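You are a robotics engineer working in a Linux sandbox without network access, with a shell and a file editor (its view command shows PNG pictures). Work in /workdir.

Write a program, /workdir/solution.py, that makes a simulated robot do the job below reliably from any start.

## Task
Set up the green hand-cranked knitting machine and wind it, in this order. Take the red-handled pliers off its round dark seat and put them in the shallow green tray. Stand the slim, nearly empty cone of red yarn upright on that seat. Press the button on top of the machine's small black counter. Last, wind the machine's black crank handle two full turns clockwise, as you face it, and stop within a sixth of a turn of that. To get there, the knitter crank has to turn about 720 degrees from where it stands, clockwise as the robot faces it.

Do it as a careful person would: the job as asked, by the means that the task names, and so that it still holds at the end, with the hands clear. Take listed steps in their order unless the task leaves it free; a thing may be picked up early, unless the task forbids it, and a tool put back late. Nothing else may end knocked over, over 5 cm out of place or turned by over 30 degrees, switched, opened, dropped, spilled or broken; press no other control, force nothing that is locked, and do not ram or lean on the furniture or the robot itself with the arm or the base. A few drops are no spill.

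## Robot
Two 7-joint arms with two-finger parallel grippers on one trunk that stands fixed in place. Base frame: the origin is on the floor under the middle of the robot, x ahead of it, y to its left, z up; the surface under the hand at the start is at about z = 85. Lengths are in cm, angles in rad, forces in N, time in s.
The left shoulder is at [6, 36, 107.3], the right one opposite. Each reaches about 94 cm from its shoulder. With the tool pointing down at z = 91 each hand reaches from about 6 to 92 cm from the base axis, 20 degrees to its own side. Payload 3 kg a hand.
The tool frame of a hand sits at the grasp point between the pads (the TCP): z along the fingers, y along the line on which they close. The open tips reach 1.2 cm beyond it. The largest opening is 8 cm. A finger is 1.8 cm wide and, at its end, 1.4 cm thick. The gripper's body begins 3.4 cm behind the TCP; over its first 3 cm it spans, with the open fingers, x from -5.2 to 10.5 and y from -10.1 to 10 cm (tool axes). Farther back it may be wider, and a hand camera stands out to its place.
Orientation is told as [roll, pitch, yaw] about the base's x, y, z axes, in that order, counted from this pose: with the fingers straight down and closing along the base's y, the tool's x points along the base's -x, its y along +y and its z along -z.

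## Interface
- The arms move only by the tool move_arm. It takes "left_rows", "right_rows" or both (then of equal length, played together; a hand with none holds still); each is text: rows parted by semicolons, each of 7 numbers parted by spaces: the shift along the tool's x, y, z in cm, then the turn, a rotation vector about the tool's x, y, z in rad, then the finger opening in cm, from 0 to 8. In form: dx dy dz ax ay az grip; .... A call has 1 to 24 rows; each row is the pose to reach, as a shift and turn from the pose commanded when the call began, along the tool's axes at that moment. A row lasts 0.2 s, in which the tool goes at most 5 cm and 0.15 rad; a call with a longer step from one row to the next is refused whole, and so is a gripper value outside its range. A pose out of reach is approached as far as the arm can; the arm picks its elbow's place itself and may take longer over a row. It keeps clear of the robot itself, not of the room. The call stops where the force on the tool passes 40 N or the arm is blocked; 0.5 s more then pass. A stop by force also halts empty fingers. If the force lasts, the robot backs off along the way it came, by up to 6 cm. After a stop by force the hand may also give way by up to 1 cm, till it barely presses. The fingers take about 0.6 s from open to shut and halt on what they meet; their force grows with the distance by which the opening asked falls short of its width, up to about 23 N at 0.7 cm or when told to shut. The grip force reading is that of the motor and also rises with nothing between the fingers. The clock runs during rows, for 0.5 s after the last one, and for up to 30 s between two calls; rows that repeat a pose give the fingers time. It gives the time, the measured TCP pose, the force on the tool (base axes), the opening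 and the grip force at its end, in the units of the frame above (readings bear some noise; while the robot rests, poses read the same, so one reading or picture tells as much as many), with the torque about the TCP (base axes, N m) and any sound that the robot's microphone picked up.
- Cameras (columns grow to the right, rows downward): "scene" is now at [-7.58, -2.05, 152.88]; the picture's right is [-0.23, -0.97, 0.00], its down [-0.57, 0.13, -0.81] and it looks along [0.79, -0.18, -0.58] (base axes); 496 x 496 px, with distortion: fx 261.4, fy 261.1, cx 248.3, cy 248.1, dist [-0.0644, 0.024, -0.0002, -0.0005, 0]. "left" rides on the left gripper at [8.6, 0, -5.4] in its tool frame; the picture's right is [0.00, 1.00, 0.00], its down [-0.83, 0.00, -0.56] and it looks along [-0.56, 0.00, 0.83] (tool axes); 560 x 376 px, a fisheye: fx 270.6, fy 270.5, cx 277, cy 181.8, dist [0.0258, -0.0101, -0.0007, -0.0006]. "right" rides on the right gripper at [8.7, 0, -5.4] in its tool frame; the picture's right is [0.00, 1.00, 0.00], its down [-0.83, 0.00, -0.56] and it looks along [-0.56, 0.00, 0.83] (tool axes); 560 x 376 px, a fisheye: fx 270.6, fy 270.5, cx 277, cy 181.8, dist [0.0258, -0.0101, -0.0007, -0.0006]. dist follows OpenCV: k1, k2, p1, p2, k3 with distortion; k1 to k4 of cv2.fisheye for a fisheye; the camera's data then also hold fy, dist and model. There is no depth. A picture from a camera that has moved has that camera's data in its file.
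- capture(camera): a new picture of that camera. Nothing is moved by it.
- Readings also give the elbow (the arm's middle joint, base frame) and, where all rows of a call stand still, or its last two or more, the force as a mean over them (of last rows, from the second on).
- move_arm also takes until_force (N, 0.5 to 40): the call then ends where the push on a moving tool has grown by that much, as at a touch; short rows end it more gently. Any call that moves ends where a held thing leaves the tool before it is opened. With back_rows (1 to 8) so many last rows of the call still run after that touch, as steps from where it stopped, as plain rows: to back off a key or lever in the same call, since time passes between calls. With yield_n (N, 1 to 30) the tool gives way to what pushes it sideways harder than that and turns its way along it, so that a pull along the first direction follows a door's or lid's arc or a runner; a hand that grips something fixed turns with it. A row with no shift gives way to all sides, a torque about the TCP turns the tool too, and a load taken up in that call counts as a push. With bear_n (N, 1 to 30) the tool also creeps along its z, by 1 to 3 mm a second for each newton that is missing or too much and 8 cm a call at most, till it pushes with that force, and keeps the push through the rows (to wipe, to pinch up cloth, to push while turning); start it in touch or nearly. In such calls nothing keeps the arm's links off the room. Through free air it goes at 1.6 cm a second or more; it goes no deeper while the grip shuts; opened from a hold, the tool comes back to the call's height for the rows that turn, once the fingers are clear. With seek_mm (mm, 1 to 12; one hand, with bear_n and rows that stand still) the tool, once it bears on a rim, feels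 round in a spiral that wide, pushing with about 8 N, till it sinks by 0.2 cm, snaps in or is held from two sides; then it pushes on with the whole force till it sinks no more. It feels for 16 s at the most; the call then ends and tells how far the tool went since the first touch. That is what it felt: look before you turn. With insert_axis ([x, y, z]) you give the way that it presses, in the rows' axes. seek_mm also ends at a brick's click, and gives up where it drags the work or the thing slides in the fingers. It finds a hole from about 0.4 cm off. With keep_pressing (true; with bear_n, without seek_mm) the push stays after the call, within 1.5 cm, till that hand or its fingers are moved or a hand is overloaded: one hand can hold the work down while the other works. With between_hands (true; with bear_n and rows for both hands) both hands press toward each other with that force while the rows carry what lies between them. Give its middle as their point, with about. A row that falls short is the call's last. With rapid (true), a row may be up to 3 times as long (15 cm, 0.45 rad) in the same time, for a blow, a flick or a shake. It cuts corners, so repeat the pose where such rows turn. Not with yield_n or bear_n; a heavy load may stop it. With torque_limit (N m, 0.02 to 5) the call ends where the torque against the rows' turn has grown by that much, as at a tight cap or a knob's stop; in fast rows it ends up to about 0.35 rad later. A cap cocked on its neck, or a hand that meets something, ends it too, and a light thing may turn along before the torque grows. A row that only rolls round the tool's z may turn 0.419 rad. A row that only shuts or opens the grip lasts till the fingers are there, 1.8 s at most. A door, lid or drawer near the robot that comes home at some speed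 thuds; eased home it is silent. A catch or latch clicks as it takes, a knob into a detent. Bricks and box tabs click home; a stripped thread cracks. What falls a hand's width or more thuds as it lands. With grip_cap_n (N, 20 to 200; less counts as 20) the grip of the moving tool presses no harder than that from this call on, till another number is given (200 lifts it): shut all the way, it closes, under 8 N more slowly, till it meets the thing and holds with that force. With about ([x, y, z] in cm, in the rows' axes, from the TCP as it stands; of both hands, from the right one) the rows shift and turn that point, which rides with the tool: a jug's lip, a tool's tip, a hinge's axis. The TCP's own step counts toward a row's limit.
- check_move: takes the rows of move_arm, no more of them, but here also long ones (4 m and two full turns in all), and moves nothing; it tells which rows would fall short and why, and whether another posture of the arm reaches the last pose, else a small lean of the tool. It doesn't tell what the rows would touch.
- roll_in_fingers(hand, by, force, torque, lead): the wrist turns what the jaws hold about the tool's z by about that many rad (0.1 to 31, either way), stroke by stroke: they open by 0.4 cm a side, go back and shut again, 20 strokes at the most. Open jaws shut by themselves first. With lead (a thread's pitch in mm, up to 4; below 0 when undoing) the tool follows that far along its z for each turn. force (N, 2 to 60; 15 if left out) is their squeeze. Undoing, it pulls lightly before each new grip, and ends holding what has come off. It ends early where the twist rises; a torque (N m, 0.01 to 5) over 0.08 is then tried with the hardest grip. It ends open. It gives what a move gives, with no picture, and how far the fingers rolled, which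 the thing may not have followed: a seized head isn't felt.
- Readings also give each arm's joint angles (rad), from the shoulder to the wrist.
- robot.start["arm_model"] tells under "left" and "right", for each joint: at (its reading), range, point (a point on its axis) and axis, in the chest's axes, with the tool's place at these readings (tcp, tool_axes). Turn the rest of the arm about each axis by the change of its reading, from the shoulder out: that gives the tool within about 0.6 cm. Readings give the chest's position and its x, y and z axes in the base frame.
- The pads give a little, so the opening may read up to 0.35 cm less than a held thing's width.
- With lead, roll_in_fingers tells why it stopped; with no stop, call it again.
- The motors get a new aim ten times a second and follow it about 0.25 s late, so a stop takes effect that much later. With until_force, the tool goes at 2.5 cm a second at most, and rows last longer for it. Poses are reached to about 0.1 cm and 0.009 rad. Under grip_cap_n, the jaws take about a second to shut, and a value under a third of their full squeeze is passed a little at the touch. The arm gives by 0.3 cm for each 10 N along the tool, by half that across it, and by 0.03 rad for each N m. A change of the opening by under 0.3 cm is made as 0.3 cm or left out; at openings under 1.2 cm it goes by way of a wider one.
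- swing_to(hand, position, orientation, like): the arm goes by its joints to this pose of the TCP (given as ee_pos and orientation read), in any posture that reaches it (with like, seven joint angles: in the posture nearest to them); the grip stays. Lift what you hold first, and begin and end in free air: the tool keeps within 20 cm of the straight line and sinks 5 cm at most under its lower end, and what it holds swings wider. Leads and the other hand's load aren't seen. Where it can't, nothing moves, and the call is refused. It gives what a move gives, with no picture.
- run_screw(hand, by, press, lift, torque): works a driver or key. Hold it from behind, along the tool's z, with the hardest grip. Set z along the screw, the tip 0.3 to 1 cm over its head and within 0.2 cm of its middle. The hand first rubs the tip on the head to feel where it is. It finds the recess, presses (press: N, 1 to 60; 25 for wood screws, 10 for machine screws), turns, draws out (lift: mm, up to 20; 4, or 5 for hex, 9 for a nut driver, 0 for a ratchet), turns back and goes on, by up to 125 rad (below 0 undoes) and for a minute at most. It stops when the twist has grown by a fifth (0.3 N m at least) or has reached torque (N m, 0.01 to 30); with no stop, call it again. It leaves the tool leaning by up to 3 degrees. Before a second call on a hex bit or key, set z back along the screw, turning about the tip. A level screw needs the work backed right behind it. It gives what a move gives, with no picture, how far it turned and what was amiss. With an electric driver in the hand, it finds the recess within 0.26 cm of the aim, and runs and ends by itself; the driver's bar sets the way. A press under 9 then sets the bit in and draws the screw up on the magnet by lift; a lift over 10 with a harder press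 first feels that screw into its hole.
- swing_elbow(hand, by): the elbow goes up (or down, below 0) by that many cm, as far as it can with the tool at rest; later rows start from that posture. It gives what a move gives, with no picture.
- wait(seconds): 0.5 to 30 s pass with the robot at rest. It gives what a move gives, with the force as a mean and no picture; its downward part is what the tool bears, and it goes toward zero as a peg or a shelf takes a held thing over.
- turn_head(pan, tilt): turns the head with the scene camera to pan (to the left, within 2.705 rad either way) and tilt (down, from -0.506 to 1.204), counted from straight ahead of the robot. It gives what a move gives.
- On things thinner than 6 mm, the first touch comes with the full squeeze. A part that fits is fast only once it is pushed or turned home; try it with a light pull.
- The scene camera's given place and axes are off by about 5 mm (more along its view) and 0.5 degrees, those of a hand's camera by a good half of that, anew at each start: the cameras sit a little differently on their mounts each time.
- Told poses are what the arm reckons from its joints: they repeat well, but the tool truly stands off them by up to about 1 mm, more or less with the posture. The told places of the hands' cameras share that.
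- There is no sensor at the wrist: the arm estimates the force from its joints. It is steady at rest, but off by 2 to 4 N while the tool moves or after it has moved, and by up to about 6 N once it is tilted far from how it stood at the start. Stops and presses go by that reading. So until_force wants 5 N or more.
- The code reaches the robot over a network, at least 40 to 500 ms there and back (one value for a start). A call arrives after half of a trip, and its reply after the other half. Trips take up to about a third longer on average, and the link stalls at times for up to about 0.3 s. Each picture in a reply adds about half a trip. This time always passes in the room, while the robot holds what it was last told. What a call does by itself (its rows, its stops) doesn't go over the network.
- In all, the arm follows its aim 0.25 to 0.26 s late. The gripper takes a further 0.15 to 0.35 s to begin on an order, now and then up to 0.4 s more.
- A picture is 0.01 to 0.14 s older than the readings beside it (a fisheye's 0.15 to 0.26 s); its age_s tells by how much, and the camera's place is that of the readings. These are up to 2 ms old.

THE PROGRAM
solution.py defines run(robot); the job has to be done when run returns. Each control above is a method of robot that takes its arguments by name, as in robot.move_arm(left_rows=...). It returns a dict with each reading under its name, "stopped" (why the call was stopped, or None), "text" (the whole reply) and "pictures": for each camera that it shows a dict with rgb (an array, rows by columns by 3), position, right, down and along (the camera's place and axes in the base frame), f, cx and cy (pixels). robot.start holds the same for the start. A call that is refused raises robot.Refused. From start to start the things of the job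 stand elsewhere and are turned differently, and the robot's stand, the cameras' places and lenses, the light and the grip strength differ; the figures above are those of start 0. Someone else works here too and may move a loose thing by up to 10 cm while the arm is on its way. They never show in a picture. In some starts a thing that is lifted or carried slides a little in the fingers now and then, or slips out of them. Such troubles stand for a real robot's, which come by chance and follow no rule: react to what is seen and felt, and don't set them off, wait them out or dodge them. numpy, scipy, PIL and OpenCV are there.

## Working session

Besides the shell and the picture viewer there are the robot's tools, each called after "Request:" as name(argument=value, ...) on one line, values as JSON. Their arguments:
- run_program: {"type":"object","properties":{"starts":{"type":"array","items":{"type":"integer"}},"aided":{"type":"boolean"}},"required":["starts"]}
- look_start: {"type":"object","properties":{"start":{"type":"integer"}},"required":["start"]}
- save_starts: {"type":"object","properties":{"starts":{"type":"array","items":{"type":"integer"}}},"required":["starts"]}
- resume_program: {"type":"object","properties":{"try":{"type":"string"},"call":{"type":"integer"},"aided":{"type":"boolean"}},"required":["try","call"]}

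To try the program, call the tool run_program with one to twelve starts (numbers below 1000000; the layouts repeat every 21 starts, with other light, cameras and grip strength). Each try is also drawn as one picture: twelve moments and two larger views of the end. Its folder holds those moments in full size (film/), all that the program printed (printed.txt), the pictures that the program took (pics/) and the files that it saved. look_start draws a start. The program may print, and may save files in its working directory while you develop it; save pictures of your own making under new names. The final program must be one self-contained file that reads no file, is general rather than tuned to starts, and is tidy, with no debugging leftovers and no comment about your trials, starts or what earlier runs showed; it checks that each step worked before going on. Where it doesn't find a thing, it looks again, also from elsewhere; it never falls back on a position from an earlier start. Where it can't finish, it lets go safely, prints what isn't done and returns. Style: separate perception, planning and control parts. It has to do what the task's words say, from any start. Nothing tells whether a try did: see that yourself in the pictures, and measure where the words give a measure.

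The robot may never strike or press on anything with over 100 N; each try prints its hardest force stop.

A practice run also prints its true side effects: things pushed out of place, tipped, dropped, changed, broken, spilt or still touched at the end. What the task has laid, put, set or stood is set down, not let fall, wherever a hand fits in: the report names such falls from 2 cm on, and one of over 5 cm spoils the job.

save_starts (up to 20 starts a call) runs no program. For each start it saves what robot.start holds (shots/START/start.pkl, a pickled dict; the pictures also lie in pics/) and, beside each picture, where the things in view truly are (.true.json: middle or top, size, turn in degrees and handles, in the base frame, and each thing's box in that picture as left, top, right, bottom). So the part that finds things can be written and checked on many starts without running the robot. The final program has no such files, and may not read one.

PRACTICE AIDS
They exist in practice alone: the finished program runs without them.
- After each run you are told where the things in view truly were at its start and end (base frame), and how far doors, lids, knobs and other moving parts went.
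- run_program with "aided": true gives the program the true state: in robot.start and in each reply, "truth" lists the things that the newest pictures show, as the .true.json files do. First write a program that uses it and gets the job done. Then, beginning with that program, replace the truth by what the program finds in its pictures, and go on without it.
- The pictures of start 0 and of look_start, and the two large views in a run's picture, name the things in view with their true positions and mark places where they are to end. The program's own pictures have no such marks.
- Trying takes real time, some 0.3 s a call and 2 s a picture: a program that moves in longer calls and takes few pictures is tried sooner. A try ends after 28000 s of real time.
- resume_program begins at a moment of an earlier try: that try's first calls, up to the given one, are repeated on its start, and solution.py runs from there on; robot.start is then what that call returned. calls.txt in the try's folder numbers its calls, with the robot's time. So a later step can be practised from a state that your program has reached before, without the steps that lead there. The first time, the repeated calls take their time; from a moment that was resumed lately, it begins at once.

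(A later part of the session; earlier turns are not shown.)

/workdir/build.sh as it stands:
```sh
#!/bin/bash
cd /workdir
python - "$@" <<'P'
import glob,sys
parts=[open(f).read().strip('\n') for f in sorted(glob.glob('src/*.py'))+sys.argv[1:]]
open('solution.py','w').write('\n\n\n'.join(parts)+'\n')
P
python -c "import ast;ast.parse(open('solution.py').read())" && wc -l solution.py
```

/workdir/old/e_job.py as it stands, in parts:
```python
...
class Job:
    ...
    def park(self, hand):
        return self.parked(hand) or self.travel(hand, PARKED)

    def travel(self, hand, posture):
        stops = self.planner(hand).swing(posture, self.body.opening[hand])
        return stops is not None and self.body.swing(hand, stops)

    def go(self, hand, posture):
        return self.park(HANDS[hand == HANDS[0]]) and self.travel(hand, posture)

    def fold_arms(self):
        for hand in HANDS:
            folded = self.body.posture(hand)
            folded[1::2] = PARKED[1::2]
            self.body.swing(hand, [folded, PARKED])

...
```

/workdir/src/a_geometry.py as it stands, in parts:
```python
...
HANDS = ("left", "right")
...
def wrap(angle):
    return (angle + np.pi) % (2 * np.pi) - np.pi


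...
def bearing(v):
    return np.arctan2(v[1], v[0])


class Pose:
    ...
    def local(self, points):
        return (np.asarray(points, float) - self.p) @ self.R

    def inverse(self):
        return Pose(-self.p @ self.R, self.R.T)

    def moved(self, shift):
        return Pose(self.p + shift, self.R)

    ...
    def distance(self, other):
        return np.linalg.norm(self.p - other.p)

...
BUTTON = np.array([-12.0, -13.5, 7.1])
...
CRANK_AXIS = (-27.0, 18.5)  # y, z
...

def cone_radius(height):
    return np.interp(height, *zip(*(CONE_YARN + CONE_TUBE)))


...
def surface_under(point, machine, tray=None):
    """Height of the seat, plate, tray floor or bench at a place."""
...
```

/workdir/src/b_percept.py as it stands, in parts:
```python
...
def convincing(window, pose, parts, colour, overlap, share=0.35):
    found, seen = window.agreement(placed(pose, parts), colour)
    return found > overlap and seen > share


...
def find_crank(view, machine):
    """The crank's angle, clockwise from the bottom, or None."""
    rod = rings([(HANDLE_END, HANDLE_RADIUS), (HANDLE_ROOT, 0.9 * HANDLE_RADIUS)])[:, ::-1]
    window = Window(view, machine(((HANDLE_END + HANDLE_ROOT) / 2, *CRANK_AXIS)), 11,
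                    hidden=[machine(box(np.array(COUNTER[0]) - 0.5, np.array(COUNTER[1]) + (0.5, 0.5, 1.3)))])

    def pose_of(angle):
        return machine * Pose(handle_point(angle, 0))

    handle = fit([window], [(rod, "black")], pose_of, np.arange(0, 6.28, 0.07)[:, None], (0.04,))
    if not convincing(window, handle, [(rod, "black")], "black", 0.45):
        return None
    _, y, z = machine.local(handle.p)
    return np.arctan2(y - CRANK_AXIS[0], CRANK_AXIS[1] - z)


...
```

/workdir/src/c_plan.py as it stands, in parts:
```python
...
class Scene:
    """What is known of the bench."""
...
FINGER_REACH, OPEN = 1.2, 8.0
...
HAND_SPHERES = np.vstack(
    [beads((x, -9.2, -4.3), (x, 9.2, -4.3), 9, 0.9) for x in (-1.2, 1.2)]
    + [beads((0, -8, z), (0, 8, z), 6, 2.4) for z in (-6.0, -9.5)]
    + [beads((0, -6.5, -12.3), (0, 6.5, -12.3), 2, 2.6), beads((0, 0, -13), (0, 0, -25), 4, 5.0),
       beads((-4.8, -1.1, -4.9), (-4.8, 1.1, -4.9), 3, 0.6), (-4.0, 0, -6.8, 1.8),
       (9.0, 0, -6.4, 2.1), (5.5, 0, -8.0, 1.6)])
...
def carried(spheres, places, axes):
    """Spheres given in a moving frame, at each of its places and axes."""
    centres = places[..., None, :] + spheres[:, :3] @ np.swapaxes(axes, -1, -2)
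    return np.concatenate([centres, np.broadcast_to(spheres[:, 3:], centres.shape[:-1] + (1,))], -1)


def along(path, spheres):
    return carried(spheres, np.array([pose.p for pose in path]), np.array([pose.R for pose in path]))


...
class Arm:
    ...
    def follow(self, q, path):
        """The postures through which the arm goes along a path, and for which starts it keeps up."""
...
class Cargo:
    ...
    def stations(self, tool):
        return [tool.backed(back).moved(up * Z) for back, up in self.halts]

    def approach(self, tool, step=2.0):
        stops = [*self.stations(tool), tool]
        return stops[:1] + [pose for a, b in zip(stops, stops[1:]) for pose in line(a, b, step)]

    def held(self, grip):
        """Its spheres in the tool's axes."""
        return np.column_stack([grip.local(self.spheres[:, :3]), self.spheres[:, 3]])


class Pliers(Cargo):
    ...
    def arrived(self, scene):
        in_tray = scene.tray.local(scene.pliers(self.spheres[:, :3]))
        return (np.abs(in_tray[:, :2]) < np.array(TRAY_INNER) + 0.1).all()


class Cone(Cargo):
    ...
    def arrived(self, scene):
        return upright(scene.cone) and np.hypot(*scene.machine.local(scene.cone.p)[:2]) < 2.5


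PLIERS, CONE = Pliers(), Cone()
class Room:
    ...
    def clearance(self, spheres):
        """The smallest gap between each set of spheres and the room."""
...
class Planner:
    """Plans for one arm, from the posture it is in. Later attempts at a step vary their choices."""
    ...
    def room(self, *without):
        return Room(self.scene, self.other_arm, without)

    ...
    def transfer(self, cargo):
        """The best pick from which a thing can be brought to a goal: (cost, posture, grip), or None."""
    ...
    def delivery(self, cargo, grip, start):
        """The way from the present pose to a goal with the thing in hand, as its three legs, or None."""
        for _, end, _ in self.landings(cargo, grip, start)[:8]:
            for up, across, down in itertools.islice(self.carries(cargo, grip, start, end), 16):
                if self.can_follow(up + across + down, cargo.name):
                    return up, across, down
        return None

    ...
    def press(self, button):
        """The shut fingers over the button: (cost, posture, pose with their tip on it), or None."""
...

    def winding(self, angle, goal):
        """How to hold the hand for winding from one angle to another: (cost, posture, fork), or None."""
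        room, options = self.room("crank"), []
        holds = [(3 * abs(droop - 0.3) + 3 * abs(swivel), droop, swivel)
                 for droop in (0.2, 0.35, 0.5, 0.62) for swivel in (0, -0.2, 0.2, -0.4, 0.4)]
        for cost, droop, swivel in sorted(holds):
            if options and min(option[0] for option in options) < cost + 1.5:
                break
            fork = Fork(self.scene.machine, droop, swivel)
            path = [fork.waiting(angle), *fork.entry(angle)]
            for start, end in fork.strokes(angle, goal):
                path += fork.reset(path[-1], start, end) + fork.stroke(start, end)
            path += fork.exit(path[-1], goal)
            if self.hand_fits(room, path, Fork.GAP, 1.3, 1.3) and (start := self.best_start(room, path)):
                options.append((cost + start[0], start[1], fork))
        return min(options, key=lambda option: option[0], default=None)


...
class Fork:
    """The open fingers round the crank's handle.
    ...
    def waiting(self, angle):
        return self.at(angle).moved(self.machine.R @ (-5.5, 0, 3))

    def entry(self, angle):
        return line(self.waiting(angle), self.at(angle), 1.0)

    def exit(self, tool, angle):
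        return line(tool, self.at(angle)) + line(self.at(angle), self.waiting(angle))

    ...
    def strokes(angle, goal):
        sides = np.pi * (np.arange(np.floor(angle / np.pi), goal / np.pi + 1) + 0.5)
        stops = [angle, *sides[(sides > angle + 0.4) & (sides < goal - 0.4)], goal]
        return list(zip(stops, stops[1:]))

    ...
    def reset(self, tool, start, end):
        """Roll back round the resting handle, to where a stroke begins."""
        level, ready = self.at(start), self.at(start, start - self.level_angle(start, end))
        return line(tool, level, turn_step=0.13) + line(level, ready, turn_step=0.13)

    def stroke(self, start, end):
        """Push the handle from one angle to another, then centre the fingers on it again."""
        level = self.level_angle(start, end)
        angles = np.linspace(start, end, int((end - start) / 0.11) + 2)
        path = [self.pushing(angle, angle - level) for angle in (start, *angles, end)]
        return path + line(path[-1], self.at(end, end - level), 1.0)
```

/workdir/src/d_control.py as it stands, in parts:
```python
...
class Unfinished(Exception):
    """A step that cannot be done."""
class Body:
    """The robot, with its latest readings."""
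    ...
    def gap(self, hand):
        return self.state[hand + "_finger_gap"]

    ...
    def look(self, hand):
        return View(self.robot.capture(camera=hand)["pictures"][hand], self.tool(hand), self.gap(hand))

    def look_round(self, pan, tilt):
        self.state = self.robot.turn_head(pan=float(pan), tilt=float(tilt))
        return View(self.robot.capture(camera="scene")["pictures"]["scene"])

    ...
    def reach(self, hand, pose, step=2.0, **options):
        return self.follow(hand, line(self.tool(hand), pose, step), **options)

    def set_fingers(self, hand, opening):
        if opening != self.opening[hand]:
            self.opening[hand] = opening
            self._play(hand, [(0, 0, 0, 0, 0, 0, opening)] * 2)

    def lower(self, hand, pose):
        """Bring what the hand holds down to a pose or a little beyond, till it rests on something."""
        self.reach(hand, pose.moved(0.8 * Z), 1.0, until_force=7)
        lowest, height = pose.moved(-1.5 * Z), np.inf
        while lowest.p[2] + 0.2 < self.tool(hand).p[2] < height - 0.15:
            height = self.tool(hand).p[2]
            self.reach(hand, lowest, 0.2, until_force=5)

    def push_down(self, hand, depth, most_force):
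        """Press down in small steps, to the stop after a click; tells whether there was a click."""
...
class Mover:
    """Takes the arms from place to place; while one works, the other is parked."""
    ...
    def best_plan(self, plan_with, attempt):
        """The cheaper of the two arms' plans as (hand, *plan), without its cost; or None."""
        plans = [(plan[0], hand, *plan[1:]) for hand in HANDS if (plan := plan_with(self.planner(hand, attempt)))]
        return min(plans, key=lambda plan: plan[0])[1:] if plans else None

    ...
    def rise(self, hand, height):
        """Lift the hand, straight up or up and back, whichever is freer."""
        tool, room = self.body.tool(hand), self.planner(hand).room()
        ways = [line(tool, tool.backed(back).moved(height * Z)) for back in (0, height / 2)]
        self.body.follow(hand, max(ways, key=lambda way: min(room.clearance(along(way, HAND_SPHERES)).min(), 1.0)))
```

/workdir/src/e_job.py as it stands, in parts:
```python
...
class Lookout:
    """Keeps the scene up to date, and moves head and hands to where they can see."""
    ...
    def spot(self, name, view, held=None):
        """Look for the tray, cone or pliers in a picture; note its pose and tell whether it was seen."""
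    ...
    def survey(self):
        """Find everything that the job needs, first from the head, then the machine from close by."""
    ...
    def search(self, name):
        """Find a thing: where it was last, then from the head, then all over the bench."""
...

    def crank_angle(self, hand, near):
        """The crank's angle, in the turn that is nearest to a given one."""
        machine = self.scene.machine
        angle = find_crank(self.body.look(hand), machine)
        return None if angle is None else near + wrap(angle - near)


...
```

```bash
cd /workdir && python - <<'P'
s=open('src/e_job.py').read()
i=s.index('    def crank_angle(')
s=s[:i]+'''    def crank(self, view, near):
        """Note the crank's angle, in the turn that is nearest to a given one; tell whether it was seen."""
        angle = find_crank(view, self.scene.machine)
        if angle is not None:
            self.scene.crank = near + wrap(angle - near)
        return angle is not None


class Job:
    """The steps of the job. Each one checks its outcome, tries again, and raises Unfinished at last."""
    ATTEMPTS = 8
    WINDING = 4 * np.pi

    def __init__(self, robot):
        self.scene, self.body = Scene(), Body(robot)
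        self.mover = Mover(self.body, self.scene)
        self.lookout = Lookout(self.body, self.mover, self.scene)

    def steps(self):
        return [("look over the bench", self.prepare),
                ("put the pliers in the tray", lambda: self.bring(PLIERS)),
                ("stand the cone on the seat", lambda: self.bring(CONE)),
                ("press the counter's button", self.press_button),
                ("wind the crank two turns", self.wind),
                ("check that everything is still in place", self.check)]

    def prepare(self):
        self.mover.fold_arms()
        self.lookout.survey()

    # ---- pliers and cone

    def bring(self, cargo):
        """Put a thing in its place, and see that it is there."""
        for attempt in range(self.ATTEMPTS):
            hand = self.handle(cargo, attempt)
            view = hand and self.body.look(hand)
            if not (view and self.lookout.spot(cargo.name, view)):
                self.lookout.search(cargo.name)
            elif cargo is PLIERS and cargo.arrived(self.scene):
                self.lookout.spot("tray", view)
            if cargo.arrived(self.scene):
                return
        raise Unfinished(f"the {cargo.name} could not be put in place")

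    def handle(self, cargo, attempt):
        """Carry a thing to its place, or else draw it within reach; gives the hand that went to it."""
        body, slide = self.body, None
        if plan := self.mover.best_plan(lambda planner: planner.transfer(cargo), attempt):
            hand, posture, grip = plan
        elif cargo is PLIERS and (plan := self.mover.best_plan(Planner.drag, attempt)):
            hand, posture, grip, slide = plan
        else:
            return None
        body.set_fingers(hand, OPEN)
        if not self.mover.go(hand, posture):
            return None
        if self.grasp(hand, cargo, grip):
            if slide:
                body.follow(hand, [body.tool(hand) * pose for pose in slide])
            elif self.holds(hand, cargo) and not self.carry(hand, cargo, grip):
                self.put_down(hand, cargo, grip)
            setattr(self.scene, cargo.name, self.resting_under(hand, cargo, grip))
        self.let_go(hand, cargo)
        return hand

    def grasp(self, hand, cargo, grip):
        """Come at a thing in stages, looking at each, and shut the fingers; False if it is not as planned."""
        body = self.body
        tool = getattr(self.scene, cargo.name) * grip
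        for stage in range(len(cargo.halts)):
            body.reach(hand, cargo.stations(tool)[stage])
            if not self.lookout.spot(cargo.name, body.look(hand)):
                return False
            expected, tool = tool, getattr(self.scene, cargo.name) * grip
            if tool.distance(expected) > 2.0 or tool.angle(expected) > 0.2:
                return False
        body.reach(hand, tool, 0.5, until_force=7)
        if body.tool(hand).distance(tool) > 0.6:
            return False
        body.set_fingers(hand, 0.0)
        return body.gap(hand) > 1.0

    def holds(self, hand, cargo):
        return cargo.widths[0] < self.body.gap(hand) < cargo.widths[1]

    def carry(self, hand, cargo, grip):
        """Take what the hand holds to its place and set it down; tells whether it got there."""
        body, sighted = self.body, cargo is CONE
        for attempt in range(5):
            planner, start = self.mover.planner(hand, attempt), body.tool(hand)
            legs = planner.delivery(cargo, grip, start)
            if legs is None:
                if not self.hoist(hand, cargo, grip, planner):
                    return False
                continue
            up, across, down = legs
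            if not (body.follow(hand, up) and body.follow(hand, across) and self.holds(hand, cargo)):
                return False
            end = down[-1]
            if cargo is CONE or (sighted and np.hypot(*(end.p - start.p)[:2]) < 3):
                body.lower(hand, end)
                if cargo is CONE or body.tool(hand).p[2] < end.p[2] + 1.5:
                    return True
                body.reach(hand, across[-1])
            sighted = self.sight_tray(hand, grip)
        return False

    def sight_tray(self, hand, grip):
        """Find the tray anew with the pliers in hand, from higher up if need be."""
        for height in (0, 8, 8):
            if height:
                self.mover.rise(hand, height)
            if self.lookout.spot("tray", self.body.look(hand), self.body.tool(hand) * grip.inverse()):
                return True
        return False

    def hoist(self, hand, cargo, grip, planner):
        """Swing a thing to over its place, where the arm cannot go there on a level path."""
        landings = planner.landings(cargo, grip, self.body.tool(hand))
        if not landings:
            return False
        self.mover.rise(hand, 10)
        return self.mover.travel(hand, landings[0][2], cargo.held(grip), (cargo.name,)) and self.holds(hand, cargo)

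    def resting_under(self, hand, cargo, grip):
        """The pose that the thing in hand has once it is lowered straight onto what is under it."""
        pose = self.body.tool(hand) * grip.inverse()
        spheres = carried(cargo.spheres, pose.p, pose.R)
        level = surface_under(pose.p, self.scene.machine, self.scene.tray)
        return pose.moved((level - (spheres[:, 2] - spheres[:, 3]).min()) * Z)

    def put_down(self, hand, cargo, grip):
        """Set down on the spot what the hand may still hold."""
        if self.body.gap(hand) > 1.0:
            self.body.lower(hand, self.resting_under(hand, cargo, grip) * grip)

    def let_go(self, hand, cargo):
        body = self.body
        if body.opening[hand] < OPEN:
            body.set_fingers(hand, cargo.release)
        way_out = cargo.approach(body.tool(hand))[-2::-1]
        if self.mover.planner(hand).room(cargo.name).clearance(along(way_out, HAND_SPHERES)).min() > 0:
            body.follow(hand, way_out)
        else:
            self.mover.rise(hand, 10)
        body.set_fingers(hand, OPEN)

    # ---- button

    def press_button(self):
        body, planned = self.body, self.scene.machine(BUTTON)
        for attempt in range(4):
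            plan = self.mover.best_plan(lambda planner: planner.press(planned), attempt)
            if plan is None:
                continue
            hand, posture, tool = plan
            body.set_fingers(hand, OPEN)
            if not self.mover.go(hand, posture):
                continue
            body.reach(hand, tool.moved(9 * Z))
            button = find_button(body.look(hand), self.scene.machine)
            if button is not None:
                tool = tool.moved((button - planned) / 2)
            body.set_fingers(hand, 0.0)
            body.reach(hand, tool.moved(0.6 * Z), 1.5, until_force=8)
            clicked = body.push_down(hand, 1.8, 30)
            body.reach(hand, tool.moved(9 * Z))
            if clicked:
                return
        raise Unfinished("the button did not click")

    # ---- crank

    def wind(self):
        body, scene, goal = self.body, self.scene, None
        for attempt in range(self.ATTEMPTS):
            remaining = self.WINDING if goal is None else goal - scene.crank
            for span in remaining / np.array([1, 2, 4]):
                if plan := self.mover.best_plan(lambda planner: planner.winding(scene.crank, span), attempt):
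                    break
            else:
                continue
            hand, posture, fork = plan
            body.set_fingers(hand, Fork.GAP)
            if not self.mover.go(hand, posture):
                continue
            expected = scene.crank
            body.reach(hand, fork.waiting(expected))
            if not self.lookout.crank(body.look(hand), expected):
                continue
            if goal is None:
                goal = scene.crank + self.WINDING
            if abs(scene.crank - expected) < 0.3:
                self.turn_crank(hand, fork, goal if span == remaining else scene.crank + span)
            if goal - scene.crank < 0.35:
                return
        raise Unfinished("the crank could not be wound all the way")

    def turn_crank(self, hand, fork, stop):
        """Wind toward an angle, stroke by stroke, for as long as the handle is seen to come along."""
        body, scene = self.body, self.scene
        if body.follow(hand, fork.entry(scene.crank), until_force=8):
            for start, end in fork.strokes(scene.crank, stop):
                if body.follow(hand, fork.reset(body.tool(hand), start, end)):
                    body.follow(hand, fork.stroke(start, end))
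                scene.crank = (start + end) / 2
                if not self.lookout.crank(body.look(hand), scene.crank) or abs(scene.crank - end) > 0.3:
                    break
        body.follow(hand, fork.exit(body.tool(hand)))
        self.lookout.crank(body.look(hand), scene.crank)

    # ---- the end

    def check(self):
        """Look the bench over once more, and put back what has left its place."""
        for cargo in (PLIERS, CONE):
            self.clear_hands()
            put = getattr(self.scene, cargo.name)
            view = self.body.look_round(bearing(put.p), 0.72)
            if self.lookout.spot(cargo.name, view) and getattr(self.scene, cargo.name).distance(put) > 4:
                self.lookout.search(cargo.name)
                if not cargo.arrived(self.scene):
                    self.bring(cargo)

    def clear_hands(self):
        for hand in HANDS:
            self.mover.park(hand)


def run(robot):
    job = Job(robot)
    steps = job.steps()
    for number, (_, step) in enumerate(steps):
        try:
            step()
        except (Unfinished, robot.Refused) as reason:
            print(f"Stopped: {reason}. Not done: " + "; ".join(name for name, _ in steps[number:]) + ".")
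            break
    if job.scene.machine is not None:
        job.clear_hands()
'''
open('src/e_job.py','w').write(s)

s=open('src/c_plan.py').read()
s=s.replace('''    def winding(self, angle, goal):
        """How to hold the hand for winding from one angle to another: (cost, posture, fork), or None."""''','''    def winding(self, angle, span):
        """How to hold the hand for winding on from an angle: (cost, posture, fork), or None."""''')
s=s.replace("for start, end in fork.strokes(angle, goal):\n                path","for start, end in fork.strokes(angle, angle + span):\n                path")
s=s.replace("path += fork.exit(path[-1], goal)","path += fork.exit(path[-1])")
s=s.replace('''    def exit(self, tool, angle):
        return line''','''    def exit(self, tool):
        angle = crank_angle(self.machine.local(tool.p))
        return line''')
open('src/c_plan.py','w').write(s)
s=open('src/a_geometry.py').read()
s=s.replace('''def cone_radius(height):''','''def crank_angle(point):
    """The angle at which the crank's handle is nearest to a point in the machine's axes."""
    return np.arctan2(point[1] - CRANK_AXIS[0], CRANK_AXIS[1] - point[2])


def cone_radius(height):''')
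open('src/a_geometry.py','w').write(s)
s=open('src/b_percept.py').read()
s=s.replace('''    if not convincing(window, handle, [(rod, "black")], "black", 0.45):
        return None
    _, y, z = machine.local(handle.p)
    return np.arctan2(y - CRANK_AXIS[0], CRANK_AXIS[1] - z)''','''    return crank_angle(machine.local(handle.p)) if convincing(window, handle, [(rod, "black")], "black", 0.45) else None''')
open('src/b_percept.py','w').write(s)
P
grep -n "winding" dev/*.py | head
cat >> dev/dbg.py <<'P'
def _wrap(cls, name, show=lambda r: r):
    f = getattr(cls, name)
    def g(*a, **k):
        t = _time.process_time(); r = f(*a, **k)
        print(f'{name}', *[x if isinstance(x, (str, int, float)) else getattr(x, 'name', '') for x in a[1:]], '->', show(a[0], r), f'({_time.process_time() - t:.1f}s)')
        return r
    setattr(cls, name, g)
def _ps(p): return None if p is None else f'{p.p} yaw {np.degrees(p.yaw):.0f} up {p.R[2,2]:.2f}'
_spot = Lookout.spot
def _sp(s, name, *a):
    r = _spot(s, name, *a); print('spot', name, _ps(getattr(s.scene, name)) if r else None); return r
Lookout.spot = _sp
_wrap(Lookout, 'refine_machine', lambda s, r: (r, _ps(s.scene.machine)))
_wrap(Lookout, 'crank', lambda s, r: (r, round(float(np.degrees(s.scene.crank)))))
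_wrap(Lookout, 'search', lambda s, r: r)
_wrap(Mover, 'best_plan', lambda s, r: r and (r[0], r[1], [(x.droop, x.swivel) for x in r[2:] if isinstance(x, Fork)], len(r)))
for _n in ('grasp', 'carry', 'hoist', 'put_down', 'let_go', 'press_button', 'wind', 'check'): _wrap(Job, _n, lambda s, r: r)
_wrap(Mover, 'rise', lambda s, r: r)
_fb = find_button
def find_button(v, m):
    r = _fb(v, m); print('button', r, m(BUTTON)); return r
P
./build.sh dev/dbg.py
```

```text
dev/pl1.py:13:        r=p.winding(0,4*np.pi); o+=' | CR '+(f'{r[0]:.1f} {r[2].droop} {r[2].swivel}' if r else 'none')+f' ({time.time()-t0:.1f}s)'
1660 solution.py
```

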